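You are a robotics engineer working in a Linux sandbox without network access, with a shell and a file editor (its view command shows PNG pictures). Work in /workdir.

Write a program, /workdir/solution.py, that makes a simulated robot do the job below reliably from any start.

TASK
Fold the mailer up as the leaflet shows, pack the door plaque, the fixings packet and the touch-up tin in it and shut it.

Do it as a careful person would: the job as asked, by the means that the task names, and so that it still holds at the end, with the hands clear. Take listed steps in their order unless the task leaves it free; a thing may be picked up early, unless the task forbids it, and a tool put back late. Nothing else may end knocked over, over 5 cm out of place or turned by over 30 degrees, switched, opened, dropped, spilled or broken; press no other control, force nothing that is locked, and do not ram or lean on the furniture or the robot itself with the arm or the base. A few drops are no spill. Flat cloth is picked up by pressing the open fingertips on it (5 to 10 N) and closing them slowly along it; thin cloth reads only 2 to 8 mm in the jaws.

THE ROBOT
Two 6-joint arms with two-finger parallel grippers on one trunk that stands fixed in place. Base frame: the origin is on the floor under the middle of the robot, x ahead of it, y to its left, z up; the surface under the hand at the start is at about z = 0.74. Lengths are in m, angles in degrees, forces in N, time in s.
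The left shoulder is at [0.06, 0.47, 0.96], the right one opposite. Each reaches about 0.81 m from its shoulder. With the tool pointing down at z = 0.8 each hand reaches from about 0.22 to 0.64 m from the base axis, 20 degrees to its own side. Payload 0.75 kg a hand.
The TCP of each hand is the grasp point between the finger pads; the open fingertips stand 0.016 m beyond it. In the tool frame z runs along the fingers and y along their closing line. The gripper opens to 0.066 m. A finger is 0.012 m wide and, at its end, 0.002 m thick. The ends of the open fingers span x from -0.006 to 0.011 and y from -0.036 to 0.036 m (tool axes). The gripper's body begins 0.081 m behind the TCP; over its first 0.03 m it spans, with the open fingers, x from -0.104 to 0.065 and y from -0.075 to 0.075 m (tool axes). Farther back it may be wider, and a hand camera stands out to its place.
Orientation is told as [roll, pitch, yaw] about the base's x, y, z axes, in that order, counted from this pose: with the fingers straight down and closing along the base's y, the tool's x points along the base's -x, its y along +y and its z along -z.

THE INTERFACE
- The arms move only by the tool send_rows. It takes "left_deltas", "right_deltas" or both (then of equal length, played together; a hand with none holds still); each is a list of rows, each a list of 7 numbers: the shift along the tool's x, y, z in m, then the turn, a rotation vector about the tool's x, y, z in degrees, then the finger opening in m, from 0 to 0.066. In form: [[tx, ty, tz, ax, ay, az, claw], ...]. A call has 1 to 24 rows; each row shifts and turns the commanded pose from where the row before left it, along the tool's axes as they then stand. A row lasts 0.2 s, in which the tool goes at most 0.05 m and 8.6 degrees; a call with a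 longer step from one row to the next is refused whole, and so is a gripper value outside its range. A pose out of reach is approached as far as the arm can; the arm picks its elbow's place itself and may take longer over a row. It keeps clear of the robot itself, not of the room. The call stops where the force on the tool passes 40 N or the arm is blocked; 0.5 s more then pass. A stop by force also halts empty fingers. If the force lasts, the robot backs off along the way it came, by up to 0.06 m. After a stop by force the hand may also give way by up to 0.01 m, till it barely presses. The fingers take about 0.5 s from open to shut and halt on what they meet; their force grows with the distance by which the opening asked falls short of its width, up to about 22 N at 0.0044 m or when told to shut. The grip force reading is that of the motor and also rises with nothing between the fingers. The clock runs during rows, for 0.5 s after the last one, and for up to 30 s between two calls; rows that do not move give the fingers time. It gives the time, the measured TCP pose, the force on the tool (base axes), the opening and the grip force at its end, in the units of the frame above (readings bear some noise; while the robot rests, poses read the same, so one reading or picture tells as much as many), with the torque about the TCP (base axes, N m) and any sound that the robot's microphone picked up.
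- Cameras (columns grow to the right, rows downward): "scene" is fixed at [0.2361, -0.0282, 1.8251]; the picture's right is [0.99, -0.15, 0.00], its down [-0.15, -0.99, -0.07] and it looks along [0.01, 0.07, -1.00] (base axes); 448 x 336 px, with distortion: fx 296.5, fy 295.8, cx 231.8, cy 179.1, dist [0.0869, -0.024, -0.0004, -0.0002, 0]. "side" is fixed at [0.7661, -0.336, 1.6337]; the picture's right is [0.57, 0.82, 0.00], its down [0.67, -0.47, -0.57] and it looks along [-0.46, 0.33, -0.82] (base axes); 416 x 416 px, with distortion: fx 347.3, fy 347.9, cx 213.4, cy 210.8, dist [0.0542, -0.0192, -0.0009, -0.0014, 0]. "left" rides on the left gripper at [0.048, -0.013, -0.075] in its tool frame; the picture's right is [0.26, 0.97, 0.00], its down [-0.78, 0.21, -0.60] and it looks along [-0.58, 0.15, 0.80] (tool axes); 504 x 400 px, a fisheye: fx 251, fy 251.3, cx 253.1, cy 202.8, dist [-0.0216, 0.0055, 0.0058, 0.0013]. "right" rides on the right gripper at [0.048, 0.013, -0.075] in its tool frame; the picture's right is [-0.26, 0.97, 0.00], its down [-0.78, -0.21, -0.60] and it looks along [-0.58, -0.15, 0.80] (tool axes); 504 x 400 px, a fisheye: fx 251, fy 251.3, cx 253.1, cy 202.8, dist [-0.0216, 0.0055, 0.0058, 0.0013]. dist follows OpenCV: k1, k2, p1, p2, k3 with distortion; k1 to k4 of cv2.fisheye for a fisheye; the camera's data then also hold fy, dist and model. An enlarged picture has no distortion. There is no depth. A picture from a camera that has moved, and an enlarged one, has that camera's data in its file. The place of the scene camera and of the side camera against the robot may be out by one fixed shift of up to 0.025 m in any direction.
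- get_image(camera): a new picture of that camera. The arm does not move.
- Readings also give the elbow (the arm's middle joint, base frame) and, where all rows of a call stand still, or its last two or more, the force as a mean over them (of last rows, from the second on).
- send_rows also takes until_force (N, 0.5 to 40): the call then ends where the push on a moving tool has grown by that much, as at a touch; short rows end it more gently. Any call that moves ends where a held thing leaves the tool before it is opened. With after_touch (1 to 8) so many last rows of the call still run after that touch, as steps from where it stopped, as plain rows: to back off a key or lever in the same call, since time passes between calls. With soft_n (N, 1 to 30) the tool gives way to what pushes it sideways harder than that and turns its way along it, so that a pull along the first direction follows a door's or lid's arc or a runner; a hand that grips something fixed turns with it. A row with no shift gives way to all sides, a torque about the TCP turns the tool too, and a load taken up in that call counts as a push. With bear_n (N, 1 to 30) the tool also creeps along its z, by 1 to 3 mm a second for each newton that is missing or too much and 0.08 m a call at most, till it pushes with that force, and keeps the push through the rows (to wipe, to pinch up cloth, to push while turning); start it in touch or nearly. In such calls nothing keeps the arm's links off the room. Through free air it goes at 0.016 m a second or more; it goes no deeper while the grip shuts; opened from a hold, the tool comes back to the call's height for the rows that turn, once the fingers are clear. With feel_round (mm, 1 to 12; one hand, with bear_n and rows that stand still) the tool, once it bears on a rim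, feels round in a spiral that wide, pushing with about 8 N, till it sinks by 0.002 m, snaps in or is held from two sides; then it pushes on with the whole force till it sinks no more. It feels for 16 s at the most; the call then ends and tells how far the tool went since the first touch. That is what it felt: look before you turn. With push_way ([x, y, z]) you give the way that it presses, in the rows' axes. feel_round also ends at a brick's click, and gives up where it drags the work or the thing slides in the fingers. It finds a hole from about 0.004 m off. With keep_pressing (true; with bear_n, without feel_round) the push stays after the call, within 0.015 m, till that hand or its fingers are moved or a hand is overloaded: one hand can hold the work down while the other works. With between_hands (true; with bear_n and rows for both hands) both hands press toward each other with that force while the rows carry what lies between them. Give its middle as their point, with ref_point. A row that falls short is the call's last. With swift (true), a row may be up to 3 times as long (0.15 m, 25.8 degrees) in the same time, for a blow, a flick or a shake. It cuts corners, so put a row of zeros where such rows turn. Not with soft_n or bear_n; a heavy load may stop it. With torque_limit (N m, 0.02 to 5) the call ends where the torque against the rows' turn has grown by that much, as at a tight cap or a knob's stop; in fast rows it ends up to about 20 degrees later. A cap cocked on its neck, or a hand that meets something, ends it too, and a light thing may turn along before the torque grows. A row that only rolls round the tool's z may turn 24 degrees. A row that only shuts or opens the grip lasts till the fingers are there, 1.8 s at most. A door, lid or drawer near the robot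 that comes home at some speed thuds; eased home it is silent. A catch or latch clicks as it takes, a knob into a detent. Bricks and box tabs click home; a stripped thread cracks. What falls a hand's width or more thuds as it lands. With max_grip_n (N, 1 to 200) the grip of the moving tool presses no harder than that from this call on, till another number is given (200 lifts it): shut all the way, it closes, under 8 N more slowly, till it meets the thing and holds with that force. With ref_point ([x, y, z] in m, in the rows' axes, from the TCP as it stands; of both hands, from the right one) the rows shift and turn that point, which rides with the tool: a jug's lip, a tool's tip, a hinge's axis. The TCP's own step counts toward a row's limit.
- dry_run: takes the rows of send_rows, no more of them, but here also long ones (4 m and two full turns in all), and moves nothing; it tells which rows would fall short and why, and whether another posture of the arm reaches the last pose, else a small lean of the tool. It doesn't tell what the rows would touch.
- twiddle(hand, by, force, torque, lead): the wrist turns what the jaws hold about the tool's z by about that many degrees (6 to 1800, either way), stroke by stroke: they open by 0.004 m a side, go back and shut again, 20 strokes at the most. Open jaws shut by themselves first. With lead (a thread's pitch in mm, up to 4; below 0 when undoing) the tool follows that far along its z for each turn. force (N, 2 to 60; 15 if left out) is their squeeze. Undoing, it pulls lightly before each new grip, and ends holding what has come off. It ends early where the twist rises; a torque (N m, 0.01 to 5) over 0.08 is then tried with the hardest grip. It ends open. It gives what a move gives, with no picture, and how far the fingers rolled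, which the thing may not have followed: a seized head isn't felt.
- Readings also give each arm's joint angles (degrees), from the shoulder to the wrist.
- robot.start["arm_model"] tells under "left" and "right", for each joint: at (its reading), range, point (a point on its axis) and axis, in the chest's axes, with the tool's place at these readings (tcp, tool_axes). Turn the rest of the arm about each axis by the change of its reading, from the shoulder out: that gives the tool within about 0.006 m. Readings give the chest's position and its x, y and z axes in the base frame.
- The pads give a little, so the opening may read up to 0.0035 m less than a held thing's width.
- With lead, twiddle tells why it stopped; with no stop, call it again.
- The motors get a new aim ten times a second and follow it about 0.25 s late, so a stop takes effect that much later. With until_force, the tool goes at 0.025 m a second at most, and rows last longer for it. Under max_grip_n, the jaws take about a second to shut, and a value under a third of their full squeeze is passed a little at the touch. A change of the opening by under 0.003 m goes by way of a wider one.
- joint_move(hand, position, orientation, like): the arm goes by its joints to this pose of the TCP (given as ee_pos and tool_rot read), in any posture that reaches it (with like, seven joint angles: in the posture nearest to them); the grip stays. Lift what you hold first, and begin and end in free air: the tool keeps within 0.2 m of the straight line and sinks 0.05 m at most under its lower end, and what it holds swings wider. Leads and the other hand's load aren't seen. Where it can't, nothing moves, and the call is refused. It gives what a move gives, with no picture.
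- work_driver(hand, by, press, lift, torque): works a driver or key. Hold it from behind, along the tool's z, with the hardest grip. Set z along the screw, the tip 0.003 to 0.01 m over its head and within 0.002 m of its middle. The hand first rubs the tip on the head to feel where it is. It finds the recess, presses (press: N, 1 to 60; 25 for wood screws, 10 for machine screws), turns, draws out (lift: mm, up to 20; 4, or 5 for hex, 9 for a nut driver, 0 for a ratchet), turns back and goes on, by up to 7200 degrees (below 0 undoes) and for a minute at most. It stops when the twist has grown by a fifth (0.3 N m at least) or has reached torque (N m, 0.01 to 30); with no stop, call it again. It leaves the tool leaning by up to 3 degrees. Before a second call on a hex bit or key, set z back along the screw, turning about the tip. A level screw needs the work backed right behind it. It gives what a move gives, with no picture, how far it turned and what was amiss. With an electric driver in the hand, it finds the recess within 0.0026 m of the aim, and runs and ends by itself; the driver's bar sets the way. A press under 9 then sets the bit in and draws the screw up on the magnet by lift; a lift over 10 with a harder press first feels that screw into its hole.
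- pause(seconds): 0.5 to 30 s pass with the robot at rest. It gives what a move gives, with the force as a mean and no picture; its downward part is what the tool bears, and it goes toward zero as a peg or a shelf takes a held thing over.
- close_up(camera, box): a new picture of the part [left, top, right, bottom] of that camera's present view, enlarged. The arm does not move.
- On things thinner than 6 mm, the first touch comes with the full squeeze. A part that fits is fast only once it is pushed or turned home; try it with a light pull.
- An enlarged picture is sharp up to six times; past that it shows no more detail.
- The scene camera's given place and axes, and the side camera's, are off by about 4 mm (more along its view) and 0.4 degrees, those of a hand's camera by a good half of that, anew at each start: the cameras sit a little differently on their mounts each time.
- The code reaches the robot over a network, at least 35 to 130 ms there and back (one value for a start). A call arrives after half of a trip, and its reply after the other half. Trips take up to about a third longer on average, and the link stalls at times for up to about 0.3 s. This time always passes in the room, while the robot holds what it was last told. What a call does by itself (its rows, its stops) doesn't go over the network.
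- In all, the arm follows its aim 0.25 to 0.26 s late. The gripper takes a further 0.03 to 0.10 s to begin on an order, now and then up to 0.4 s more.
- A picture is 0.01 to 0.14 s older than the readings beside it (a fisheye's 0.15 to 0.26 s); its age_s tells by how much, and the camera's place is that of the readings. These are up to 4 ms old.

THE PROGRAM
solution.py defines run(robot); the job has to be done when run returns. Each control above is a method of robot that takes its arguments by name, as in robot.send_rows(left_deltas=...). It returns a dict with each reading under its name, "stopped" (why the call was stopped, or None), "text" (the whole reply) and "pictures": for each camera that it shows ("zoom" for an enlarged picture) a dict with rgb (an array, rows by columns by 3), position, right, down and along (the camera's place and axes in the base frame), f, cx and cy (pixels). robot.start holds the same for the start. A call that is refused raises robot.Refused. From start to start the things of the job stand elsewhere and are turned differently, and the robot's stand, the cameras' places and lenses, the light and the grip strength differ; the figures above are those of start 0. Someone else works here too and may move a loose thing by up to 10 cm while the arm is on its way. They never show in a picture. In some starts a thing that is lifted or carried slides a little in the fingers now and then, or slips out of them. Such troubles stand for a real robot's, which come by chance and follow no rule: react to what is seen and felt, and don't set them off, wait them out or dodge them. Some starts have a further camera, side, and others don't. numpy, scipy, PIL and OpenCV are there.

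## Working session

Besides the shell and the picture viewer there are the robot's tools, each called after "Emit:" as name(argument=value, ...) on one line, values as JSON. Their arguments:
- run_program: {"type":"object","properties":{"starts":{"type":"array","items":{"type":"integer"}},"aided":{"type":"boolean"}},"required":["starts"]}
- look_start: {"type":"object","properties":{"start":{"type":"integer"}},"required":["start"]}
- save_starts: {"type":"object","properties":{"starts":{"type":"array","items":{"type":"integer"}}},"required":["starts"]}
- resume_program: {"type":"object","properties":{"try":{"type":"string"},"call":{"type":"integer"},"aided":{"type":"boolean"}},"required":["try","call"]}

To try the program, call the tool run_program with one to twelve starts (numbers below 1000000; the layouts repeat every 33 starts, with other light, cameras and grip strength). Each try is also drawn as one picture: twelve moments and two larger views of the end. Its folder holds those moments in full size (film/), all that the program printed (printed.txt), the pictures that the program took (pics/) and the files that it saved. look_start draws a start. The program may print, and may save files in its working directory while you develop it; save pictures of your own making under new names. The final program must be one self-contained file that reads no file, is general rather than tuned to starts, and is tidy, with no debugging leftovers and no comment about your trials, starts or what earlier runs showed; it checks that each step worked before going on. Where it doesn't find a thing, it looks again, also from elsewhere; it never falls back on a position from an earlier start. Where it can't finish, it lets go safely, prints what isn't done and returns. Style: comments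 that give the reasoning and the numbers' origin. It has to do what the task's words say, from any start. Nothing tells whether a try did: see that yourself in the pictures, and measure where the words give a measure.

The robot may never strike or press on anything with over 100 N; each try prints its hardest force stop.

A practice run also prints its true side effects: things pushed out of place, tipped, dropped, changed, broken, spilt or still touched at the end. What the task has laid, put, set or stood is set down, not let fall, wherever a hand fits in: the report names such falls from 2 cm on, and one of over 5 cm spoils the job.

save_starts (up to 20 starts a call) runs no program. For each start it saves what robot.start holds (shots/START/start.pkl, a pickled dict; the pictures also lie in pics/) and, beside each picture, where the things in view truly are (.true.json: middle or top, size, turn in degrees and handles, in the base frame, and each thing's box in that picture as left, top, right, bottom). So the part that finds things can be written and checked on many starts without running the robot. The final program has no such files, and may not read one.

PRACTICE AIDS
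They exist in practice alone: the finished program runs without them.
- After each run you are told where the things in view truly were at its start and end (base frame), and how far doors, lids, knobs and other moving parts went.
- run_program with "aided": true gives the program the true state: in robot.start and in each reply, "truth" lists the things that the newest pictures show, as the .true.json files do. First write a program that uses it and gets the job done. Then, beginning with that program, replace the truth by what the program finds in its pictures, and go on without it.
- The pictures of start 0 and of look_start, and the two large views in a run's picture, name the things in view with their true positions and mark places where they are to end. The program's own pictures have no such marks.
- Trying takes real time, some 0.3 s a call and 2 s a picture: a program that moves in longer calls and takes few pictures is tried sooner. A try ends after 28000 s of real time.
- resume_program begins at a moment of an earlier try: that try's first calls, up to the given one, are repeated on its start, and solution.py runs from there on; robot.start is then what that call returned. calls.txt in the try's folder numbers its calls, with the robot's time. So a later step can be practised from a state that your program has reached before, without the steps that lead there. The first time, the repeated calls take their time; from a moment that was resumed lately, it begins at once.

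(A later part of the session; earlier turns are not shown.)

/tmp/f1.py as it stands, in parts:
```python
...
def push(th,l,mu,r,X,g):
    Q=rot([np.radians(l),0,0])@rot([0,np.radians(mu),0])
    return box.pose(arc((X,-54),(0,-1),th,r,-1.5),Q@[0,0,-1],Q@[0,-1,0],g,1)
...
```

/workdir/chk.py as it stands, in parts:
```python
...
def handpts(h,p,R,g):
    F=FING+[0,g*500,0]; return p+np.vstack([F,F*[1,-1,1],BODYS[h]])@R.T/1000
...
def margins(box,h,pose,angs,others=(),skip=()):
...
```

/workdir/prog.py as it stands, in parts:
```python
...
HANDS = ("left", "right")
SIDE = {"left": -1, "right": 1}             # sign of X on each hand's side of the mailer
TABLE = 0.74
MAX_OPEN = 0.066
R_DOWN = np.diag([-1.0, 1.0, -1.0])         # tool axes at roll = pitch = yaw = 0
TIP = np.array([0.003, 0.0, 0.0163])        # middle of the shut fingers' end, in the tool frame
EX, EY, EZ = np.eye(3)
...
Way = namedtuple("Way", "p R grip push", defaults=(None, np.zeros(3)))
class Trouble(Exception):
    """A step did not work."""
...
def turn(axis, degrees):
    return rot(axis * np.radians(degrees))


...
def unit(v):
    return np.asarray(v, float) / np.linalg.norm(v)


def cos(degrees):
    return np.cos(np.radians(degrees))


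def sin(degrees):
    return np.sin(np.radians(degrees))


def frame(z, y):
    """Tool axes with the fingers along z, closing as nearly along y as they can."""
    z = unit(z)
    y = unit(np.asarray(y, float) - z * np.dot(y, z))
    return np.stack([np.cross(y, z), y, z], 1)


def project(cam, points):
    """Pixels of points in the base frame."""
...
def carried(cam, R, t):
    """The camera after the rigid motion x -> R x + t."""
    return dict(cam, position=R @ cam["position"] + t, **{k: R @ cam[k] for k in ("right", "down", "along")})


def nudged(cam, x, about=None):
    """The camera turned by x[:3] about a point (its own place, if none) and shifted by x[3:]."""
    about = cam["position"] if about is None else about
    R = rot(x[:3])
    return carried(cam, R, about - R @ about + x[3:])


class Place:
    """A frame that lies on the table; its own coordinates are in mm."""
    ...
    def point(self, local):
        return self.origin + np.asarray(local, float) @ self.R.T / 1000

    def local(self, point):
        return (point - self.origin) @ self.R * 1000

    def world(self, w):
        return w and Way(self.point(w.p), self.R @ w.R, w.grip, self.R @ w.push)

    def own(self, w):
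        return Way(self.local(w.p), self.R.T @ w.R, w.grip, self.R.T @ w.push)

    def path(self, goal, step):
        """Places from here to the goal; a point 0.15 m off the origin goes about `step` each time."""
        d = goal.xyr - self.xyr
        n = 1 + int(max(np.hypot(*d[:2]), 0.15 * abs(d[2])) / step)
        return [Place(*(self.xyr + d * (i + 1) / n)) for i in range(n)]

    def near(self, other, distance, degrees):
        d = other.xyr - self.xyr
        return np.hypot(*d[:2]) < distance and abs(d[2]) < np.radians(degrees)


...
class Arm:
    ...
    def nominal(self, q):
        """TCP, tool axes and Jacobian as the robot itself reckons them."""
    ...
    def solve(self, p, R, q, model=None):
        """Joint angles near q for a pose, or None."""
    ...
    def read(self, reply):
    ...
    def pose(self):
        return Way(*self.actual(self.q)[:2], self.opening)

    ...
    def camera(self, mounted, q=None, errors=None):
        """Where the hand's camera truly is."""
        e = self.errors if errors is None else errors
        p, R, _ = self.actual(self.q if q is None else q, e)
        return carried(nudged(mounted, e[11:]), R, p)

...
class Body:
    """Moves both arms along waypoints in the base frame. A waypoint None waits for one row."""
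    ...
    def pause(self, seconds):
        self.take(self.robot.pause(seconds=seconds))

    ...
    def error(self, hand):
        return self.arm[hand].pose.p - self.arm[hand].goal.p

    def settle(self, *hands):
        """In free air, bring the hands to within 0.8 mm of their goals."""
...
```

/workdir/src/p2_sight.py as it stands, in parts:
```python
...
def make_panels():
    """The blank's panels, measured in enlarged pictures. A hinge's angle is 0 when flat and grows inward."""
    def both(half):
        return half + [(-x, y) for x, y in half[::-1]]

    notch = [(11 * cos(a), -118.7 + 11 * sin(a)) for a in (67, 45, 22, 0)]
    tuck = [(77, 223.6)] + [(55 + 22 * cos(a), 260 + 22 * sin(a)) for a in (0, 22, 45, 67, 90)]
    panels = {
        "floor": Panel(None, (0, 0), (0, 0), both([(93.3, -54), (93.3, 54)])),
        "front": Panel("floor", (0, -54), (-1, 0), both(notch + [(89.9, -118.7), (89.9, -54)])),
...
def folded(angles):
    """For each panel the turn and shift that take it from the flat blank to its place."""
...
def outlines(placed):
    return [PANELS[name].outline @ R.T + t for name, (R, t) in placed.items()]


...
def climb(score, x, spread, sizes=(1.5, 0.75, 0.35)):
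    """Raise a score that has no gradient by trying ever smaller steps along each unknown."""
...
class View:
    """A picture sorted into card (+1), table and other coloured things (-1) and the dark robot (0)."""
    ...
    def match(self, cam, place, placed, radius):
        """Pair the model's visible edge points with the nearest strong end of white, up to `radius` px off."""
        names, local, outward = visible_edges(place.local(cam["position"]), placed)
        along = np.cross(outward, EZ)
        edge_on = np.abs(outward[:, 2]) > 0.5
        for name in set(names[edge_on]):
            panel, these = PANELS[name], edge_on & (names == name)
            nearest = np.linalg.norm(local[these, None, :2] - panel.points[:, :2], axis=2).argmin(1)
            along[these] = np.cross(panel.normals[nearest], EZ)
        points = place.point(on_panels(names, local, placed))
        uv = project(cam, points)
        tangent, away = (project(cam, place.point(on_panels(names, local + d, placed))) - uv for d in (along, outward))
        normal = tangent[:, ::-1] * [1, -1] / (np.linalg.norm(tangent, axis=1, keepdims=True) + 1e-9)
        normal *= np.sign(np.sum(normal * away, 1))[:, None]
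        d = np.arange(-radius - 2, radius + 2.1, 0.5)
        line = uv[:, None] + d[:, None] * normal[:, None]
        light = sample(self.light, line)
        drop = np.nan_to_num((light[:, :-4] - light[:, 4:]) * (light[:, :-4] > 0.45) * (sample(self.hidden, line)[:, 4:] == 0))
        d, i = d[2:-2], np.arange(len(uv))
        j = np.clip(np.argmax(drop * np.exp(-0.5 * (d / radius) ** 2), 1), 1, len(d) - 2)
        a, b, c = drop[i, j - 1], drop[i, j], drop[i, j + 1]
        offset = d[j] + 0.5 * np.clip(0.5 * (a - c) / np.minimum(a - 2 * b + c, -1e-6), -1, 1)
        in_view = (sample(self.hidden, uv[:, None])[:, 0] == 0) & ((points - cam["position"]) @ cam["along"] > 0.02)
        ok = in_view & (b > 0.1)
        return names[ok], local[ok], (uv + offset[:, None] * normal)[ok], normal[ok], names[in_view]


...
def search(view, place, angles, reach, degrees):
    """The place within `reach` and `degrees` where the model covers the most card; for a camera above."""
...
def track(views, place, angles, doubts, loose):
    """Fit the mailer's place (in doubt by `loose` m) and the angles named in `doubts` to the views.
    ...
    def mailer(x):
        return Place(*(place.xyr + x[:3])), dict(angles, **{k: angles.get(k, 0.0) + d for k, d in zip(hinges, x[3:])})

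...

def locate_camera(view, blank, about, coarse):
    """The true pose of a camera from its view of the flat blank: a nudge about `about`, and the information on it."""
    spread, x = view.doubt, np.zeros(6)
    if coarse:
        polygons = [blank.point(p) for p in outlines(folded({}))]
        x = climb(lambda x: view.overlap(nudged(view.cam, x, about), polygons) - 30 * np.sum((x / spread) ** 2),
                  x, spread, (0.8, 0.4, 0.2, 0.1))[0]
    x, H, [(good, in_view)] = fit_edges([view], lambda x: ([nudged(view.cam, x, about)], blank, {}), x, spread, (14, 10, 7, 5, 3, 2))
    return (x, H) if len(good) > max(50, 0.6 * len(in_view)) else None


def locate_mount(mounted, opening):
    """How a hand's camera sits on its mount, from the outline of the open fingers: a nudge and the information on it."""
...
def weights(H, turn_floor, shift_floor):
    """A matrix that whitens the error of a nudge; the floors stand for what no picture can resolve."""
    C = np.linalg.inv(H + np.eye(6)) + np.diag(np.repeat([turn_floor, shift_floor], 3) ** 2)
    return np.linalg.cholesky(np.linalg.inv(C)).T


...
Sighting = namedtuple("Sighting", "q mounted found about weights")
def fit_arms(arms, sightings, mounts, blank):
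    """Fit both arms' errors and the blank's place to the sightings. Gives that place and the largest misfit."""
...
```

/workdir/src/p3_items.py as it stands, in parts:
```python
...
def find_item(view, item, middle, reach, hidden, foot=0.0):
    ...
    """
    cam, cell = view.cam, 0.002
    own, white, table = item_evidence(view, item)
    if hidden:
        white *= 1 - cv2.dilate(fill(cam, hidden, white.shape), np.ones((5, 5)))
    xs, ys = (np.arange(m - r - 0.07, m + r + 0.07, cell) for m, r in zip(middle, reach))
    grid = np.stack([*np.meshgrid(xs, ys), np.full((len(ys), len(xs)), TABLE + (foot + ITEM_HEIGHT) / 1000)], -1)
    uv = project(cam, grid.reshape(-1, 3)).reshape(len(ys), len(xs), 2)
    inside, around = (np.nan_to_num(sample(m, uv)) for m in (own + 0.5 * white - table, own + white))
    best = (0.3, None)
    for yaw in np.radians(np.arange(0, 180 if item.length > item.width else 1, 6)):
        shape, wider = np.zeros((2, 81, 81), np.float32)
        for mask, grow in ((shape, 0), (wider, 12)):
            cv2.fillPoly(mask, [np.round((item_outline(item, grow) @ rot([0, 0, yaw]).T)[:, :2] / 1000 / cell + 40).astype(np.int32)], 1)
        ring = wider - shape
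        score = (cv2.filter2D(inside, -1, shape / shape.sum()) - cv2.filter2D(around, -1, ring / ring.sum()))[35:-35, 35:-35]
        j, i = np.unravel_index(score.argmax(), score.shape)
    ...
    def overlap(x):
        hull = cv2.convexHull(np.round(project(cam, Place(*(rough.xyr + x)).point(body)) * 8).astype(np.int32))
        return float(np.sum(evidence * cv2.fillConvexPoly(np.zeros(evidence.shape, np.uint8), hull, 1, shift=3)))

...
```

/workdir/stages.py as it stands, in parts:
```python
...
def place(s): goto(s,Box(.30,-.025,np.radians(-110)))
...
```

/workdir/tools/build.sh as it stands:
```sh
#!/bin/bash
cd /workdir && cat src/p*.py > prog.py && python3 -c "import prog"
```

```bash
cd /workdir/src && sed -i 's/(own + 0.5 \* white - table, own + white)/(own + 0.7 * white - table, own + white)/' p3_items.py && cat > p4_poses.py <<'EOF'


# ------------------------------------------------------- hand poses, all in the mailer's own frame
# The leans and contact points were chosen with a model of the gripper so that its body clears the
# card, the table, the robot's stand and the other hand, and the wrist stays away from its straight pose.

# Spring of each crease in N m per radian, from the force it takes to bend it.
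WALL, EAR, SIDE_WALL, INNER_WALL, LID, TUCK, WING = 0.48, 0.16, 0.29, 0.27, 0.44, 0.42, 0.26
UPRIGHT = 84        # the ears let the front and back wall lean out to this angle


def moment(spring, angle, most=0.0):
    """What holds a crease at an angle, in N mm. It keeps 0.58 of the most that it was bent beyond 5 degrees."""
    return 1000 * max(0.0, spring * np.radians(angle - 0.58 * (max(most, angle, 5) - 5)))


def way(tip, z, y, grip=0.0, finger=0, push=(0, 0, 0)):
    """The waypoint that puts a fingertip (+1 or -1 along y; 0 between them) at `tip`. The grip is in mm."""
    R = frame(z, y)
    return Way(np.array(tip, float) - R @ (1000 * TIP + [0, finger * grip / 2, 0]), R, grip / 1000, np.array(push, float))


def leaning(lean, azimuth, roll=0):
    """Tool z and y of a hand that leans toward an azimuth. With no roll it closes across the lean, camera up."""
    z = -np.array([sin(lean) * cos(azimuth), sin(lean) * sin(azimuth), cos(lean)])
    return z, turn(z, roll) @ [sin(azimuth), -cos(azimuth), 0]


def shifted(w, *by):
    return w._replace(p=w.p + by, push=np.zeros(3))


def pushing(w, force):
    return w._replace(push=np.array(force, float))


def shut(w):
    return w._replace(grip=0.0)


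def swung(w, axis, degrees, about):
    Q = turn(axis, degrees)
    return w._replace(p=about + Q @ (w.p - about), R=Q @ w.R)


def drag_tip(hand, Y, z, force=0):
    """Shut fingers on a flat side wall."""
    s = SIDE[hand]
    return way((110 * s, Y, z), leaning(15, 90 - 90 * s)[0], -EX, push=(0, 0, -force))


def floor_tip(z, force=0):
    """The left hand pins the floor next to the back wall's crease."""
    return way((54, 38, z), leaning(30, 215)[0], (-0.6, 0.8, 0), push=(0, 0, -force))


def wing_edge(back, gap, lean, dig=0, up=0, z=None, depth=-1):
    """A right fingertip `gap` off the slanting rear edge of the right wing, as the back crease stands at `back`."""
    Q, outward = turn(EX, back), unit([0.348, 0.937, 0])
    tip = Q @ (np.array([112, 151.9, depth]) + gap * outward) + [0, 54, 1.5]
    tip[2] = tip[2] if z is None else z
    return way(tip, leaning(lean, 69.6)[0], -outward, 40, -1, -dig * Q @ outward + up * Q[:, 2])


def back_fork(back, X=75, r=56, depth=-1.5, grip=36, load=0):
    """The right hand's lower finger under the back wall's right corner, r from its crease."""
    Q = turn(EX, back)
    swing, rise = np.interp(back, [20, 62], [27, 35]), np.interp(back, [15, 28, 40, 50, 62], [25, 20, 10, 3, -2])
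    z = -Q @ [cos(swing) * cos(rise), sin(swing) * cos(rise), sin(rise)]
    return way(Q @ [X, r, depth] + [0, 54, 1.5], z, -Q[:, 2], grip, 1, Q[:, 2] * load * moment(WALL, back, 45) / r)


def back_pinch(back, down=0, pitch=0):
    """The same fingers shut on that corner; the floor is tipped up by `pitch` about the front crease."""
    w = shifted(shut(back_fork(back, grip=3)), 0, 108 * (cos(pitch) - 1), 108 * sin(pitch))
    return pushing(w, (0, 0, -down))


def front_tip(z, force=0):
    """The left hand pins the flat front wall."""
    return way((-25, -91, z), *leaning(29, 186, 35), push=(0, 0, -force))


def front_finger(front, most=0, gap=0):
    """The left hand's near finger behind the front wall; `most` is its largest angle, on the way back."""
    t = np.interp(max(front, most - 25), [40, 110, 155], [0, 0.35, 1])
    pitch = 8 + 16 * t
    Q, face = turn(EX, pitch) @ turn(EY, -5 - 17 * t), pitch + 6       # a finger's inner face slants by 6 degrees
    along, normal = np.array([0, -cos(front), sin(front)]), np.array([0, sin(front), cos(front)])
    if front < 90 - face:       # the wall's edge slides on the finger's face, 11 mm from its end
        tip = 65 * along - 1.5 * normal + [0, 11 * sin(face) - gap, -11 * cos(face)]
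    else:                       # the fingertip slides on the wall
        tip = 54 * along - (2 + gap) * normal
    friction = 0 if most else np.interp(front, [40, 70, 110, 130], [0, 0.4, 0.4, 0])
    force = (gap == 0) * moment(WALL, front, max(most, 60)) / 54 * (normal - friction * along)
    return way(tip + [25, -54, 1.5], -Q[:, 2], Q[:, 1], np.interp(max(front, most), [45, 120], [66, 30]), -1, force)


class Flap:
    """An ear or wing on its crease, for a hand that comes from the side with one finger to push it.

    The other finger ends up behind the wall that carries the flap, so the last of the bend is a pinch.
    """

    def __init__(self, hand, hinge, along, inward, swing, rise, finger, spring, height, lever):
        self.out, self.hinge, self.along, self.inward = SIDE[hand] * EX, hinge, along, inward
        self.z = inward * sin(rise) - (self.out * cos(swing) + along * sin(swing)) * cos(rise)
        self.finger, self.spring, self.height, self.lever = finger, spring, height, lever

    def at(self, out, higher, inward, grip, push=(0, 0, 0)):
        tip = self.hinge + out * self.out + (self.height + higher) * self.along + inward * self.inward
        return way(tip, self.z, self.finger * self.inward, grip, self.finger, push)

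    def bent(self, angle, load=1.0):
        r = self.lever - np.interp(angle, [100, 140], [0, 11.5])
        out, inward = r * cos(angle) + 1.5 * sin(angle), r * sin(angle) - 1.5 * cos(angle)
        force = moment(self.spring, angle) / self.lever * np.interp(angle, [100, 130], [1, 0]) * (load > 0)
        return self.at(out, 0, inward, np.interp(angle, [100, 135], [self.lever + 16.5, inward + 2]),
                       force * (load * cos(angle) * self.inward - sin(angle) * self.out))


def ear_flap(hand, wall, angle):
    s = 1 if wall == "back" else -1
    along, inward = np.array([0, s * cos(angle), sin(angle)]), np.array([0, -s * sin(angle), cos(angle)])
    swing, rise = (29, -5) if wall == "back" else (40, -9)
    return Flap(hand, np.array([SIDE[hand] * 89.9, 54 * s, 1.5]), along, inward, swing, rise, SIDE[hand] * s, EAR, 30, 39)


def lid_axes(lid, back=UPRIGHT):
    """The lid's crease, and the directions along the lid and out of its inner face."""
    a = back + lid
    return np.array([0, 54 + 65 * cos(back), 1.5 + 65 * sin(back)]), np.array([0, cos(a), sin(a)]), np.array([0, -sin(a), cos(a)])


def wing_flap(hand, lid):
    hinge, along, inward = lid_axes(lid)
    return Flap(hand, hinge + 82 * SIDE[hand] * EX, along, inward, 25, -5, -SIDE[hand], WING, 60, 42)


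def side_finger(hand, X, z, lean, grip, Y, forward=0, push=(0, 0)):
    """The inner finger's tip on a hand's own side; X, lean and push[0] count outward."""
    s = SIDE[hand]
    Q = turn(EY, s * lean) @ turn(EX, forward)
    return way((s * X, Y, z), -Q[:, 2], -Q[:, 0], grip, s, (s * push[0], 0, push[1]))


def side_chain(outer, rolled, r):
    """A point r along the outside of the inner wall (X, z), and the force there that holds all three creases.

    The two creases of the narrow top share the angle `rolled` evenly.
    """
    d = np.array([[cos(a), sin(a)] for a in (outer, outer + rolled / 2, outer + rolled)])
    first = np.array([93.3, 1.5])
    last = first + 65 * d[0] + 6.9 * d[1]
    p = last + r * d[2] + 1.5 * np.array([d[2, 1], -d[2, 0]])
    levers = [[-(p - c)[1], (p - c)[0]] for c in (first, last)]
    return p, np.linalg.lstsq(levers, [moment(SIDE_WALL, outer), moment(INNER_WALL, rolled / 2)], rcond=0.15)[0]


def side_push(hand, outer, rolled, lean, grip, Y, forward=0):
    """The finger lifts the side wall: first with its 26 degree outer face under the edge, then with its tip."""
    face = 116 - lean
    if outer + rolled < face:
        edge, force = side_chain(outer, rolled, 65)
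        tip = edge - [32 * cos(face) + 1, 32 * sin(face)]
    else:
        tip, force = side_chain(outer, rolled, 33)
    return side_finger(hand, *tip, lean, grip, Y, forward, force)


def side_roll(hand, rolled, r, lean):
    """The inner finger rolls the inner wall down while the outer finger backs the upright outer wall."""
    tip, force = side_chain(90, rolled, r)
    return side_finger(hand, *tip, lean, (95.3 - tip[0]) / cos(lean), -19, 17, (0, min(force[1], 0)))


def side_pinch(hand, grip, down=0, z=30, Y=-6, forward=30, lean=0):
    """The fingers astride a rolled side wall, which is 9 mm thick."""
    gap = max(grip, 9)
    return side_finger(hand, 90.3 - gap / 2, z, lean, gap, Y, forward, (0, -down))._replace(grip=grip / 1000)


def tuck_fork(lid, tuck, grip=20, lead=0, off=0, load=0):
    """The right hand's fingers astride the tuck's right edge, turned ahead of it by `lead`."""
    hinge, along, inward = lid_axes(lid)
    z = -(cos(85) * EZ + sin(85) * EX)
    tip = hinge + 104.7 * along + 24 * lid_axes(lid + tuck)[1] + 58 * EX - off * z
    return way(tip, z, -lid_axes(lid + tuck + lead)[2], grip, 0, -load * inward)


def closing_hand(tip, pitch, grip, lean, push):
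    """The left hand over the lid with its near fingertip at `tip` (Y, z)."""
    Q = turn(EX, pitch) @ turn(EY, -lean)
    return way((20, *tip), -Q[:, 2], Q[:, 1], grip, -1, push)


def on_tuck(lid, tuck, pitch, grip, lean, load=1.0, gap=0, extra=0):
    """That fingertip 47 mm along the tuck, with the force that holds both the tuck's and the lid's crease."""
    (hinge, along, _), (_, onward, inward) = lid_axes(lid), lid_axes(lid + tuck)
    levers = [[-v[2], v[1]] for v in (47 * onward, 104.7 * along + 47 * onward)]
    force = np.linalg.solve(levers, [moment(TUCK, tuck, 82.6), moment(LID, max(lid, 0) + 5 * (lid < 5))])
    w = closing_hand((hinge + 104.7 * along + 47 * onward - (2 + gap) * inward)[1:], pitch, grip, lean, load * np.r_[0, force] + extra)
    corner = 4.7 * w.R[:, 0] * np.sign(w.R[:, 0] @ inward)      # the lower corner of the fingertip touches
    return w._replace(p=w.p - corner)


def backstop(gap, X=28):
    """The right hand's shut fingers behind the back wall."""
    return way((X, 66 + gap, 56), *leaning(55, 24))


def grasp(lean, z, grip, cant=0):
    """In an item's own frame: fingers across its width, their ends z above its foot + 6 mm."""
    Q = turn(EX, cant) @ turn(EY, lean)
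    return way((0, 0, 6 + z), -Q[:, 2], Q[:, 1], grip)
EOF
cat > p5_job.py <<'EOF'


# ----------------------------------------------------------------------------------- the job

class Job:
    # Where the mailer is worked on (x, y, yaw in degrees). The flat blank must stay short of the leaflet
    # (x > 0.6) and the hands that come from the front must stay off the robot's stand (x < 0.2).
    FLAT_SPOT, WALL_SPOT, RIGHT_SPOT = (0.30, -0.025, -110), (0.395, 0.01, -97), (0.385, 0, -85)
    LID_SPOT, PACK_SPOT = (0.365, 0, -90), (0.345, 0, -90)

    def __init__(self, robot):
        self.robot, self.body = robot, Body(robot)
        self.arm = self.body.arm
        self.fixed = {name: (cam, np.zeros(6)) for name, cam in robot.start["pictures"].items() if name not in HANDS}
        self.place, self.angle = Place(0.33, 0, -np.pi / 2), {}
        self.items = {}

    # ---- moving, in the mailer's frame unless another place is given

    def move(self, ways, at=None, **options):
        self.body.move({h: [(at or self.place).world(w) for w in ws] for h, ws in ways.items()}, **options)

    def travel(self, ways, at=None):
        self.body.travel({h: [(at or self.place).world(w) for w in ws] for h, ws in ways.items()})

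    def held_at(self, hand):
        return self.place.own(self.arm[hand].goal)

    def towards(self, spot, w, step):
        """The waypoints that carry a hand's pose w along as the mailer goes to a spot."""
        goal = Place(*spot[:2], np.radians(spot[2]))
        ways = [p.world(w) for p in self.place.path(goal, step)]
        self.place = goal
        return [goal.own(w) for w in ways]

    def stand_back(self):
        """Both hands high and to the sides, where they hide nothing from the cameras above."""
        self.body.travel({h: [Way(np.array([0.27, -0.36 * s, 1.03]), turn(EZ, 35 * s) @ R_DOWN, MAX_OPEN)] for h, s in SIDE.items()})

    # ---- looking

    def picture(self, name, around=None):
        """A picture with its camera's true data; a fixed camera zooms in on the points `around`."""
        if name in HANDS:
            arm = self.arm[name]
            return arm.camera(arm.mounted(self.robot.get_image(camera=name)["pictures"][name]))
        cam, correction = self.fixed[name]
        if around is None:
            return nudged(self.robot.get_image(camera=name)["pictures"][name], correction)
        size = np.array(cam["rgb"].shape[1::-1])
        uv = project(nudged(cam, correction), around)
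        half = size / 2 * np.clip(np.max(np.ptp(uv, axis=0) / size), 1 / 5, 1)
        middle = np.clip((uv.min(0) + uv.max(0)) / 2, half, size - half)
        box = [int(v) for v in (*(middle - half), *(middle + half))]
        return nudged(self.robot.close_up(camera=name, box=box)["pictures"]["zoom"], correction)

    def surroundings(self, margin):
        points = self.place.point(np.vstack(outlines(folded(self.angle))))
        return np.vstack([points + margin * d for d in (EX, -EX, EY, -EY)])

    def view(self, name, around=None):
        doubt = (0.004, 0.0012) if name in HANDS else (0.0003, 0.0005)      # what calibration leaves, in rad and m
        return View(self.picture(name, around), self.place, self.angle, doubt)

    def look(self, changed=None, loose=0.005, cameras=("scene", *HANDS)):
        """Measure the mailer. `changed` gives the expected angle and its doubt for each hinge that was worked."""
        changed = changed or {}
        self.angle = dict(self.angle, **{k: angle for k, (angle, _) in changed.items()})
        doubts = {k: changed[k][1] if k in changed else 2.5 for k in self.angle}
        views = [self.view(name, self.surroundings(0.03)) for name in cameras]
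        self.fit = track(views, self.place, self.angle, doubts, loose)
        self.place, self.angle = self.fit.place, self.fit.angles

    def look_widely(self, reach=0.12, degrees=28):
        """Find the mailer where nothing holds it: someone may have moved it."""
        for _ in range(2):
            view = self.view("scene", self.surroundings(reach))
            self.fit = track([view], search(view, self.place, self.angle, reach, degrees), self.angle, {}, 0.005)
            good, in_view = np.sum(list(self.fit.support.values()), 0)
            if good > max(30, 0.5 * in_view):
                self.place = self.fit.place
                return view
            self.stand_back()
        raise Trouble("the mailer is not to be seen")

    def expect(self, hinge, low, high):
        if not low <= self.angle[hinge] <= high:
            raise Trouble(f"the {hinge} crease stands at {self.angle[hinge]:.0f} degrees, not {low} to {high}")

    # ---- calibration

    def survey(self):
        """Find the blank, and use it as the target that tells where the hands and the cameras truly are."""
        self.stand_back()
        self.look_widely(0.19, 44)
        for _ in range(3):
            first = self.place
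            if self.calibrate():
                return
            self.place = first
            self.stand_back()
            self.look_widely()
        raise Trouble("the hands' cameras could not be calibrated on the blank")

    def calibrate(self):
        before = {name: self.view(name, self.surroundings(0.04)) for name in self.fixed}
        first = blank = self.place
        sightings, pictures = {h: [] for h in HANDS}, {h: [] for h in HANDS}
        # X, Y, z, lean, its azimuth and the hand's turn: postures like those of the work, all well above the items.
        for X, Y, z, lean, azimuth, yaw in ((150, 40, 170, 0, 0, 0), (150, 110, 120, 15, 0, -35), (190, 60, 90, 35, 0, -85),
                                            (130, -10, 130, 25, -40, -60), (120, 150, 110, 20, 60, 10), (130, 60, 80, 15, 0, 30)):
            self.move({h: [way((s * X, Y, z), leaning(lean, azimuth)[0] * [s, 1, 1], (-cos(yaw), s * sin(yaw), 0), 66), None]
                       for h, s in SIDE.items()}, at=Place(0.31, 0.4 * first.origin[1], 0.3 * first.yaw - 0.35 * np.pi), free=True)
            for h, arm in self.arm.items():
                mounted = arm.mounted(self.robot.get_image(camera=h)["pictures"][h])
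                pictures[h].append(mounted["rgb"])
                view, about = View(arm.camera(mounted), blank, {}, (0.07, 0.015)), arm.pose.p
                found = locate_camera(view, blank, about)
                if found:
                    cam = carried(nudged(view.cam, found[0], about), blank.R.T, -blank.R.T @ blank.origin)
                    sightings[h].append(Sighting(arm.q, mounted, cam, blank.local(about) / 1000, weights(4 * found[1], 0.002, 0.0005)))
        self.look_widely()
        if not self.place.near(first, 0.004, 1.5) or min(map(len, sightings.values())) < 4:
            return False
        mounts = {}
        for h, arm in self.arm.items():     # the dark fingers stand out in the brightest of all the pictures
            x, H = locate_mount(dict(sightings[h][0].mounted, rgb=np.max(pictures[h], 0)), arm.opening)
            mounts[h] = (x, weights(6 * H, 0.0005, 0.0003))
        self.place, self.misfit = fit_arms(self.arm, sightings, mounts, blank)
        for name, view in before.items():
            view.doubt = np.repeat([0.005, 0.015], 3)
            found = locate_camera(view, self.place, view.cam["position"])
            if found:
                self.fixed[name] = (self.fixed[name][0], found[0])
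            elif name == "scene":
                return False
        return True

    # ---- the flat blank and its back wall

    def drag_blank(self):
        """Slide the blank to its spot under two fingertips; they grip better than the table does."""
        goal = Place(*self.FLAT_SPOT[:2], np.radians(self.FLAT_SPOT[2]))
        for _ in range(6):
            if self.place.near(goal, 0.01, 3):
                return
            start = self.place
            end = Place(*(goal.xyr + (goal.xyr - start.xyr) * [0.07, 0.07, 0.2]))       # the blank trails a little
            Y = {h: np.clip(40 * (start.origin[0] < 0.34) - 110 * s * np.tan((start.yaw + end.yaw + np.pi) / 2), -38, 40)
                 for h, s in SIDE.items()}
            self.move({h: [drag_tip(h, Y[h], 70), drag_tip(h, Y[h], 25)] for h in HANDS}, free=True)
            self.look_widely()
            if not self.place.near(start, 0.008, 4):
                continue
            self.move({h: [drag_tip(h, Y[h], 12), drag_tip(h, Y[h], 3), drag_tip(h, Y[h], 3, 5.5)] for h in HANDS}, step=0.005)
            self.body.move({h: [p.world(drag_tip(h, Y[h], 3, 5.5)) for p in start.path(end, 0.006)] + [None] for h in HANDS})
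            self.place = goal
            self.move({h: [drag_tip(h, Y[h], z) for z in (3, 12, 60)] for h in HANDS}, at=end, step=0.015)
            self.look_widely()
        raise Trouble("the blank does not slide to its spot")

    def pin_floor(self):
        self.move({"left": [floor_tip(60), floor_tip(30)], "right": [wing_edge(0, 8, 5, z=60), wing_edge(0, 8, 5, z=30)]}, free=True)
        self.look()
        self.move({"left": [floor_tip(12)], "right": [wing_edge(0, 8, 5, z=12)]}, free=True)
        self.body.settle(*HANDS)
        self.move({"left": [floor_tip(6), floor_tip(6, 14), None]}, step=0.003)

    def pry_back(self):
        """No finger fits under flat card. Lift the wing's edge by friction till the crease keeps a gap."""
        low = dict(lean=5, z=0)
        self.move({"right": [wing_edge(0, 5, 5, z=4), wing_edge(0, 4, **low), wing_edge(0, 4, up=-3, **low), None,
                             wing_edge(0, -1, dig=12, up=-2, **low), None, wing_edge(0, -1, dig=12, up=-6, **low), None]}, step=0.004)
        self.move({"right": [wing_edge(a, -1, 5 + a / 2, 12, 1 + a / 20) for a in range(0, 28, 3)] + [None] * 5
                   + [wing_edge(a, -1, 5 + a / 2, 12 * a / 27) for a in (22, 17, 12, 8)] + [wing_edge(7, 8, 10)]})

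    def lift_back(self):
        """Slip the finger into that gap and lift far enough for the whole hand to fork the wall."""
        def under(a, most=0):
            return wing_edge(a, -7, 38, depth=-3, up=moment(0.4, a, most) / 145)

        self.move({"right": [wing_edge(0, 10, 35, z=8), wing_edge(0, 6, 35, z=1), wing_edge(0, 6, 35, up=-3, z=1), None,
                             wing_edge(0, -7, 35, 2, -2, z=1), None]}, step=0.006)
        self.move({"right": [under(a) for a in range(4, 71, 4)] + [None] * 10})
        self.move({"right": [under(a, 70) for a in range(66, 33, -4)] + [wing_edge(33, 25, 38, depth=-8), wing_edge(36, 50, 34)]})
        self.look({"back": (23, 7), "lid": (10, 5)})
        self.expect("back", 16, 45)

    def pinch_back(self):
        rest = self.angle["back"]
        self.travel({"right": [way((190, 140, 130), leaning(20, 30)[0], -EX, 36), back_fork(rest, 165, 95, 30)]})
        self.move({"right": [back_fork(rest, 125, 80, -6), back_fork(rest, 112, 76, -9)]}, free=True)
        self.body.settle("right")
        self.move({"right": [back_fork(rest, 76, 57, -9), None]}, step=0.008)
        self.move({"right": [back_fork(a, load=1) for a in np.linspace(rest, 62, 11)[1:]]
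                   + [back_fork(62, grip=g, load=1) for g in (30, 24, 18, 12, 6, 0)] + [None, None, back_pinch(58)]})
        self.look({"back": (58, 5)})
        self.expect("back", 48, 72)

    # ---- the front wall

    def carry_forward(self):
        """With the lid up the mailer fits farther out, where a hand has room in front of it."""
        self.move({"left": [floor_tip(6), floor_tip(50), way((-30, 0, 90), *leaning(29, 186, 35))]})
        self.move({"right": self.towards(self.WALL_SPOT, shifted(back_pinch(58), 0, 0, 3), 0.012) + [back_pinch(61, 3), None]})
        self.look({"back": (61, 4)}, loose=0.008)

    def crease_front(self):
        """Pin the front wall and tip the floor up against it, so that the wall then stands off the table."""
        def tipped(pitch):
            return back_pinch(np.interp(pitch, [0, 25, 60], [61, 66, 96]), pitch=pitch)

        self.move({"left": [front_tip(60), front_tip(30), front_tip(14)]}, free=True)
        self.move({"left": [front_tip(7), front_tip(7, 14), None]}, step=0.003)
        self.move({"right": [pushing(tipped(a), np.array([0, -sin(a), cos(a)]) * moment(WALL, a) / 130) for a in range(4, 61, 4)] + [None] * 8})
        self.move({"left": [front_tip(7), front_tip(30), way((-70, -100, 100), *leaning(29, 186, 35))],
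                   "right": [back_pinch(90, pitch=54)]}, step=0.015)
        self.move({"right": [tipped(a) for a in range(50, -1, -5)] + [back_pinch(62, 4), back_pinch(62, 8), None]})
        self.look({"front": (30, 8), "back": (62, 4)})
        self.expect("front", 18, 50)

    def raise_front(self):
        """Bend the front wall to 151 degrees so that it rests upright, and raise the back wall meanwhile."""
        def raised(a):
            return pushing(back_pinch(a), 0.6 * back_fork(a, load=1).push - 10 * EZ)

        rest = self.angle["front"]
        behind = front_finger(rest)
        self.move({"left": [shifted(behind, 0, -10, 60), shifted(behind, 0, -10, 0)]}, free=True)
        self.move({"left": [front_finger(a) for a in np.linspace(rest, 151, 21)] + [None] * 2})
        self.body.pause(4)
        self.move({"left": [front_finger(a, 153) for a in (146, 138, 130)]})
        self.move({"right": [raised(a) for a in np.linspace(68, 92, 6)] + [back_pinch(92, 14)] + [None] * 5})
        free = front_finger(88, 153, gap=8)
        self.move({"left": [front_finger(a, 153) for a in np.linspace(122, 92, 5)] + [free, shifted(free, -20, 0, 50)]})
        self.look({"front": (86, 6), "back": (89, 4), "left front ear": (-12, 8), "right front ear": (-12, 8)})
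        self.expect("front", 76, 100)

    # ---- ears and side walls

    def fold_ear(self, hand, wall, via=None):
        """Bend an ear to 156 degrees, so that it rests square to its wall."""
        name, flap = f"{hand} {wall} ear", ear_flap(hand, wall, self.angle[wall])
        start = min(self.angle.get(name, 0), 0)
        behind = 39 * sin(start) - 16
        if via is not None:
            self.travel({hand: via + [flap.at(100, 50, -10, 40)]})
        self.move({hand: [flap.at(95, 40, -10, 40), flap.at(70, 15, behind - 2, 40), flap.at(42, 0, behind, 40)]}, free=True)
        self.move({hand: [flap.bent(a) for a in (*np.linspace(start + 10, 120, 13), 130, 140, 150, 156)] + [None] * 2})
        self.body.pause(2)
        self.move({hand: [flap.bent(a, 0) for a in (150, 135, 120, 105, 90)] + [flap.at(35, 15, 39, 50), flap.at(80, 45, 20, 50)]})
        self.look({name: (88, 8)})
        self.expect(name, 70, 115)

    def hook_side(self, hand, lift, lower, Y):
        """The other hand lifts the mailer, a finger goes under the side wall, and the mailer is set down again."""
        def finger(X, z, lean=46):
            return side_finger(hand, X, z, lean, 0, Y)

        other = HANDS[hand == "left"]
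        self.move({other: lift, hand: [finger(230, 110, 40), finger(245, 50, 44), finger(243, 8), None]}, free=True)
        self.move({hand: [finger(220, 5), None]}, step=0.008)
        self.move({other: lower, hand: [finger(218, 7), side_push(hand, 14, 8, 46, 0, Y), None, None]})
        self.look({f"{hand} outer": (14, 5), f"{hand} top": (4, 3), f"{hand} inner": (4, 3)})
        self.expect(f"{hand} outer", 5, 30)

    def roll_side(self, hand, Y):
        """Raise the outer wall and roll the inner wall over the ears, all in one sweep of one finger."""
        rise = zip((22, 30, 38, 46, 54, 62, 69, 75, 81, 86, 90), (10, 14, 18, 24, 30, 38, 46, 55, 65, 76, 90),
                   (46, 46, 46, 46, 46, 46, 45, 42, 38, 32, 28), (0, 0, 0, 0, 10, 25, 40, 50, 52, 52, 50),
                   (*np.linspace(Y, -27, 8), -25, -24, -22), (0, 0, 0, 0, 0, 1, 3, 6, 9, 13, 15))
        over = [side_roll(hand, *a) for a in ((105, 35, 22), (120, 37, 16), (135, 39, 10))]
        down = [side_roll(hand, *a) for a in ((147, 39, 6), (158, 38, 3), (168, 36, 0))]
        self.move({hand: [side_push(hand, *a) for a in rise] + over + [None]})
        self.move({hand: down + [side_pinch(hand, 14, z=34, Y=-15, forward=19), None]})
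        self.look({f"{hand} outer": (90, 3), f"{hand} top": (72, 8), f"{hand} inner": (108, 8)})

    def click_side(self, hand):
        """Pinch the rolled wall and rock it under 20 N till its tabs click into the floor's slots."""
        def pinch(grip, down=0, **options):
            return side_pinch(hand, grip, down, **{"Y": 2, "forward": 24, **options})

        clicks = self.body.clicks
        self.move({hand: [pinch(22, z=32, Y=-10), pinch(22), pinch(14), pinch(0), None, None, pinch(0, 10)]})
        self.look()
        for _ in range(6):
            if self.body.clicks > clicks:
                break
            self.move({hand: [pinch(0, 20, lean=7), pinch(0, 20, lean=-7), None]})
        if self.body.clicks == clicks:
            raise Trouble(f"the {hand} wall's tabs do not click")
        self.move({hand: [pinch(0, 4), pinch(20), None]})
        self.look({f"{hand} top": (82, 4), f"{hand} inner": (99, 4)})

    def left_side(self):
        self.fold_ear("left", "front", via=[way((-120, -70, 140), *leaning(25, 190, 50), 40)])
        self.fold_ear("left", "back")
        self.hook_side("left", [back_pinch(88, 3), back_pinch(76, pitch=7), back_pinch(70, pitch=24), None],
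                       [back_pinch(76, pitch=8), back_pinch(86, 3), back_pinch(92, 16), None], 20)
        self.roll_side("left", 20)

    def hand_over(self):
        """The finished left wall becomes the handle, and the right hand lets the back wall go."""
        self.click_side("left")
        self.move({"left": [side_pinch("left", 16), side_pinch("left", 0), None, None, side_pinch("left", 0, 12)]})
        self.move({"right": [back_pinch(90, 2), back_fork(88, depth=-8, grip=16), back_fork(86, depth=-14, grip=30),
                             back_fork(86, 160, 112, -14, 30)]})
        self.look({"back": (UPRIGHT, 3), "front": (UPRIGHT, 3)})
        self.slide(self.RIGHT_SPOT)

    def slide(self, spot):
        """The left hand slides the mailer by its wall."""
        held = self.held_at("left")
        self.move({"left": [pushing(held, -EZ)]})
        self.move({"left": self.towards(spot, pushing(held, (0, 0, 0)), 0.008) + [pushing(held, -12 * EZ), None]})
        self.look(loose=0.008)

    def right_side(self):
        self.fold_ear("right", "back", via=[])
        self.fold_ear("right", "front", via=[way((200, 0, 150), *leaning(30, 10, 90), 40)])
        held = self.held_at("left")

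        def tipped(degrees, down):
            return pushing(swung(held, -EY, degrees, -95 * EX), -down * EZ)

        self.hook_side("right", [tipped(0, 4), tipped(8, 2), tipped(14, 2), None], [tipped(7, 2), tipped(0, 4), tipped(0, 10), None], -28)
        self.roll_side("right", -28)
        self.click_side("right")
        self.move({"right": [side_pinch("right", 30, z=100, Y=-30, forward=24)]})

    # ---- the lid's flaps

    def crease_tuck(self):
        """Twist the tuck to about 100 degrees, and pull the lid back meanwhile to make room for packing.

        It must rest at about 45 degrees: only its spring against the front wall holds the lid shut.
        """
        self.slide(self.LID_SPOT)
        lid = self.angle["lid"]
        self.travel({"right": [tuck_fork(lid, 0, 50, off=90)]})
        self.move({"right": [tuck_fork(lid, 0, 50), tuck_fork(lid, 0, 18), tuck_fork(lid, 0, lead=25), None]}, free=True)
        self.move({"right": [tuck_fork(lid + (-48 - lid) * t, 105 * t, lead=42, load=4 * t) for t in np.linspace(0.1, 1, 10)] + [None] * 12})
        self.move({"right": [tuck_fork(-35, 85, lead=36, load=2), tuck_fork(-22, 65, lead=20), tuck_fork(-22, 60, 30, 10),
                             tuck_fork(-22, 60, 50), tuck_fork(-22, 60, 50, off=80)]})
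        self.look({"lid": (-21, 6), "tuck": (45, 8)})
        self.expect("tuck", 30, 65)

    def fold_wing(self, hand):
        """Bend a wing to 166 degrees, so that it rests square to the lid and passes inside the wall."""
        def flap(ahead):        # the lid gives way to the push
            return wing_flap(hand, self.angle["lid"] + ahead)

        s = SIDE[hand]
        self.travel({hand: [way((200 * s, 20, 150), *leaning(55, 90 - 85 * s), 40), flap(0).at(100, 10, -18, 40)]})
        self.move({hand: [flap(0).at(45, 0, -18, 40)]}, free=True)
        self.move({hand: [flap(np.interp(a, [0, 40, 100], [2, 8, 3])).bent(a, 0.5)
                          for a in (*np.linspace(10, 120, 13), 130, 140, 150, 166)] + [None] * 10})
        self.move({hand: [flap(3).bent(a, 0) for a in (150, 135, 120, 105, 90)] + [flap(3).at(35, 10, 42, 50), flap(3).at(90, 15, 25, 50)]})
        self.look({f"{hand} wing": (91, 6), "lid": (self.angle["lid"] + 2, 4)})
        self.expect(f"{hand} wing", 80, 115)

    def take_wall(self, hand, **stance):
        s = SIDE[hand]
        self.travel({hand: [way((190 * s, -20, 130), *leaning(30, 90 - 130 * s), 30), side_pinch(hand, 30, z=100, Y=-45)]})
        self.move({hand: [side_pinch(hand, g, **stance) for g in (30, 16, 0)] + [None, None, side_pinch(hand, 0, 12, **stance)]})

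    def leave_wall(self, hand):
        held = pushing(self.held_at(hand), (0, 0, 0))
        opened = held._replace(grip=0.025)
        self.move({hand: [held, opened, None, shifted(opened, *(-80 * held.R[:, 2]))]})

    def right_wing(self):
        self.fold_wing("right")
        self.slide(self.PACK_SPOT)
        self.leave_wall("left")
        self.look()

    def left_wing(self):
        self.take_wall("right", Y=-22, forward=35, lean=4)
        self.look()
        self.fold_wing("left")

    # ---- shutting

    def bring_lid_forward(self):
        """While the wall is held, push the lid upright by its tuck; unheld, the mailer would tip over."""
        lid, tuck = self.angle["lid"], self.angle["tuck"]
        self.travel({"left": [way((-130, 40, 215), *leaning(45, 190, 70), 20), on_tuck(lid, tuck, -10, 20, 42, 0, gap=22)]})
        self.move({"left": [on_tuck(lid, tuck, -10, 20, 42, 0, gap=5)]}, free=True)
        self.move({"left": [on_tuck(a, tuck + 6, np.interp(a, [-20, 20], [-10, 0]), 20, 42) for a in np.linspace(lid, 20, 9)] + [None] * 5})
        self.move({"left": [on_tuck(12, tuck + 2, 0, 20, 42, 0), on_tuck(5, tuck, 0, 20, 42, 0, gap=10)]})
        self.leave_wall("right")
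        self.travel({"right": [way((160, 100, 110), *leaning(55, 24)), backstop(22, 60)]})
        self.look({"lid": (7, 6), "tuck": (tuck, 4)})

    def shut_lid(self):
        """Curl the tuck under one fingertip till it slips in behind the front wall, then press the lid down."""
        lid, tuck = self.angle["lid"], self.angle["tuck"]
        self.move({"left": [None, on_tuck(lid, tuck, 0, 20, 42, 0, gap=5)], "right": [backstop(15), backstop(0)]}, free=True)
        self.body.settle(*HANDS)
        self.move({"left": [on_tuck(lid, tuck + 3, 0, 20, 42, 0.5), on_tuck((lid + 35) / 2, tuck + 10, 3, 30, 40),
                            on_tuck(35, 60, 8, 50, 36), on_tuck(45, 68, 14, 66, 32), None]})
        extra = np.zeros(3)
        for pair in (((49, 76, 18), (52, 84, 22)), ((55, 91, 25), (58, 97, 28)), ((62, 99, 30), (65, 99, 31)), ((68, 99, 32), (71, 98, 33))):
            self.move({"left": [on_tuck(*a, 66, 30, 0.8, extra=extra) for a in pair] + [None]})
            extra = extra - 400 * self.body.error("left") @ self.place.R       # 0.4 N for each mm that the hand is off
        force = self.held_at("left").push

        def hand(tip, pitch, push):
            return closing_hand(tip, pitch, 66, 30, push)

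        # The hand pitches back, so that its far finger takes the lid over as the near one leaves the tuck.
        self.move({"left": [hand((-51, 69), 26, force), hand((-51, 70), 20, 0.7 * force - 3 * EZ), hand((-53, 73), 13, (0, 1, -7)), None]})
        self.move({"left": [hand((-56, 76), 5, -9 * EZ), hand((-60, 79), -3, -11 * EZ), hand((-64, 82), -12, -14 * EZ), None, None],
                   "right": [backstop(2), backstop(10)]})
        self.body.pause(3)
        self.move({"left": [hand((-64, z), -12, (0, 0, 0)) for z in (84, 100, 160)],
                   "right": [backstop(22, 60), way((160, 100, 110), *leaning(55, 24))]})
        self.stand_back()
        self.look({"lid": (96, 8), "tuck": (82, 5)}, loose=0.008)
        self.expect("lid", 88, 110)
EOF
cd /workdir; sed -i 's/def locate_camera(view, blank, about, coarse):/def locate_camera(view, blank, about):/' src/p2_sight.py; python3 - <<'EOF'
p='/workdir/src/p2_sight.py'; s=open(p).read()
old=s[s.index("    spread, x = view.doubt, np.zeros(6)"):s.index("    x, H, [(good, in_view)]")]
new='''    spread, polygons = view.doubt, [blank.point(p) for p in outlines(folded({}))]
    x = climb(lambda x: view.overlap(nudged(view.cam, x, about), polygons) - 30 * np.sum((x / spread) ** 2),
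              np.zeros(6), spread, (0.8, 0.4, 0.2, 0.1))[0]
'''
open(p,'w').write(s.replace(old,new))
EOF
tools/build.sh
```

```text
(no output)
```

```bash
cd /workdir && python3 - <<'EOF'
p='/workdir/src/p4_poses.py'; s=open(p).read()
s=s.replace("moment(LID, max(lid, 0) + 5 * (lid < 5))","moment(LID, max(lid, 12))")
s=s.replace('''    """The left hand over the lid with its near fingertip at `tip` (Y, z)."""''','''    """The left hand over the lid with its near fingertip at `tip`."""''')
s=s.replace("return way((20, *tip), -Q[:, 2]","return way(tip, -Q[:, 2]")
s=s.replace("w = closing_hand((hinge + 104.7 * along + 47 * onward - (2 + gap) * inward)[1:], pitch","w = closing_hand(hinge + 20 * EX + 104.7 * along + 47 * onward - (2 + gap) * inward, pitch")
open(p,'w').write(s)
p='/workdir/src/p5_job.py'; s=open(p).read()
s=s.replace("return closing_hand(tip, pitch, 66, 30, push)","return closing_hand((24, *tip), pitch, 66, 30, push)")
s=s.replace("for g in (30, 24, 18, 12, 6, 0)] + [None, None, back_pinch(58)]})","for g in (30, 24, 18, 12, 6)]\n                   + [shut(back_fork(62, grip=3, load=1)), None, None, back_pinch(58)]})")
open(p,'w').write(s)
EOF
tools/build.sh; cat > dry2.py <<'EOF'
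"""dry run of the program's steps: clearances along every move"""
import sys,pickle,inspect,os; sys.path.insert(0,'/workdir'); os.environ['OPENBLAS_NUM_THREADS']='1'
import chk, prog
from prog import *
from scipy.spatial import cKDTree
np.set_printoptions(precision=0,suppress=True,linewidth=200)
OLD={'front':'front','back':'back','lid':'lid','tuck':'tuck'}
for h,n in(('left','L'),('right','R')):
    for a,b in(('outer','outer'),('top','top'),('inner','inner'),('back ear','earB'),('front ear','earF'),('wing','wing')): OLD[f'{h} {a}']=b+n
class OB:
    def __init__(s,p): s.o,s.R=p.origin,p.R
class Dry(Job):
    thr=4; card=False
    def __init__(s,start=chk.START):
        Job.__init__(s,type('R',(),dict(start=start))()); B=s.body; s.low=[]; s.rows=0; s.calls=0; s.looks=0; s.snaps=[]
        B.pause=lambda t:None; B.settle=lambda *h:None; B.send=s.send
    def send(s,plan,free=False):
        worst={}; n=len(next(iter(plan.values()))); s.rows+=n; s.calls+=1+(n-1)//24; s.body.clicks+=1; ang={OLD[k]:v for k,v in s.angle.items()}
        for i in range(n):
            P={}; M={}
            for h in plan:
                a=s.arm[h]; a.sense=np.clip(a.sense+(plan[h][i][0]-a.goal_q)/np.radians(.3),-1,1); a.goal_q,a.grip,a.push=plan[h][i]; a.q=a.goal_q; a.opening=a.grip
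            for h,a in s.arm.items():
                g=a.goal; W=chk.handpts(h,g.p,g.R,g.grip); P[h]=W*1000
                if h in plan:
                    m,_=chk.margins(OB(s.place),h,g[:3],[ang] if s.card else [],skip=('floor',)); d=np.degrees(a.goal_q); m.pop('ftable')
                    m.update(shoulder=(66-d[1])*2,elbow=d[2]-35,wrist=min(abs(d[4])-8,120-d[4])*2,roll=172-abs(d[5]),leaf=(0.6-(W[:,0]-.3*(W[:,2]-TABLE))[W[:,1]>-.25].max(initial=0))*1000)
                    J=a.nominal(a.goal_q)[2]; Fr=np.linalg.solve(J@J.T+1e-4*np.eye(6),J@(-a.sense*[.5,3.4,3.7,.3,.3,.05]))[3:]-a.push; m['force']=42-np.linalg.norm(Fr)
                    M.update({h[0].upper()+k:v for k,v in m.items()}); s.low.append(W[W[:,2]<TABLE+.022][::5])
            M['hands']=cKDTree(P['left']).query(P['right'])[0].min()-8
            for k,v in M.items():
                if v<worst.get(k,(s.thr,))[0]: worst[k]=(v,i)
        O=s.place.point(np.vstack(outlines(folded(s.angle)))); s.low.append(O[O[:,2]<TABLE+.02])
        f=[x for x in inspect.stack() if x.filename.endswith('prog.py') and x.function not in('move','travel','<lambda>')]
        if worst: print(f'{f[0].function}:{f[0].lineno} n={n}' if f else '',' '.join(f'{k}={v:.0f}@{i}' for k,(v,i) in sorted(worst.items(),key=lambda kv:kv[1])[:7]))
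    def look(s,changed=None,**k): s.looks+=1; s.angle=dict(s.angle,**{k:a for k,(a,_) in (changed or {}).items()})
    def look_widely(s,*a): s.looks+=1
    def snap(s):
        s.snaps.append(({h:s.place.local(chk.handpts(h,*a.goal[:3])) for h,a in s.arm.items()},{OLD[k]:v for k,v in s.angle.items()}))
EOF
cat > /tmp/e1.py <<'EOF'
import sys; sys.path.insert(0,'/workdir')
from dry2 import *
j=Dry(); j.stand_back(); j.place=Place(.33,.05,-1.4); j.drag_blank(); j.low=[]
for n in 'pin_floor pry_back lift_back pinch_back carry_forward crease_front raise_front left_side hand_over right_side crease_tuck right_wing'.split(): getattr(j,n)()
L=np.vstack(j.low)
for x in np.arange(.2,.64,.04):
    m=abs(L[:,0]-x)<.03
    if m.any(): print(round(x,2),round(L[m,1].min(),3),round(L[m,1].max(),3))
j.card=True
for n in 'left_wing bring_lid_forward shut_lid'.split(): getattr(j,n)()
print(j.rows,j.calls,j.looks)
EOF
python3 /tmp/e1.py
```

```text
pinch_back:1204 n=7 Rtable=3@5
pinch_back:1205 n=20 Rtable=3@19
0.2 -0.238 0.1
0.24 -0.255 0.14
0.28 -0.274 0.148
0.32 -0.274 0.205
0.36 -0.359 0.243
0.4 -0.359 0.243
0.44 -0.234 0.363
0.48 -0.239 0.353
0.52 -0.239 0.232
0.56 -0.186 0.037
0.6 -0.096 -0.042
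take_wall:1376 n=11 Rstand=-3@1 Rfront=0@2 RouterR=0@4 RtopR=0@4 RinnerR=0@4 RearFR=0@4
fold_wing:1367 n=27 Llid=0@14 LwingL=0@14
fold_wing:1369 n=10 Llid=0@0 LwingL=0@0
bring_lid_forward:1399 n=42 Lforce=-17@41
bring_lid_forward:1400 n=1 Lforce=-8@0
bring_lid_forward:1401 n=14 Lforce=-4@0 Ltuck=0@0
leave_wall:1381 n=10 Rstand=-11@7 Rfront=0@0 RouterR=0@0 RtopR=0@0 RinnerR=0@0 RearFR=0@0
bring_lid_forward:1404 n=33 RwingR=0@9
shut_lid:1410 n=3 Rlid=0@2 Rback=1@2 RwingR=1@2 Rtuck=3@2
shut_lid:1412 n=8 Ltuck=0@2
shut_lid:1416 n=3 Ltuck=1@0
shut_lid:1416 n=3 Ltuck=1@0
shut_lid:1424 n=6 Ltuck=0@3
shut_lid:1425 n=8 Ltuck=0@0 Rlid=0@0 Llid=0@5 RwingR=2@0 Rback=3@0 Rtuck=3@0
shut_lid:1428 n=13 Llid=0@0 Ltuck=0@0
stand_back:1048 n=16 Ltuck=0@0
1265 109 31
```

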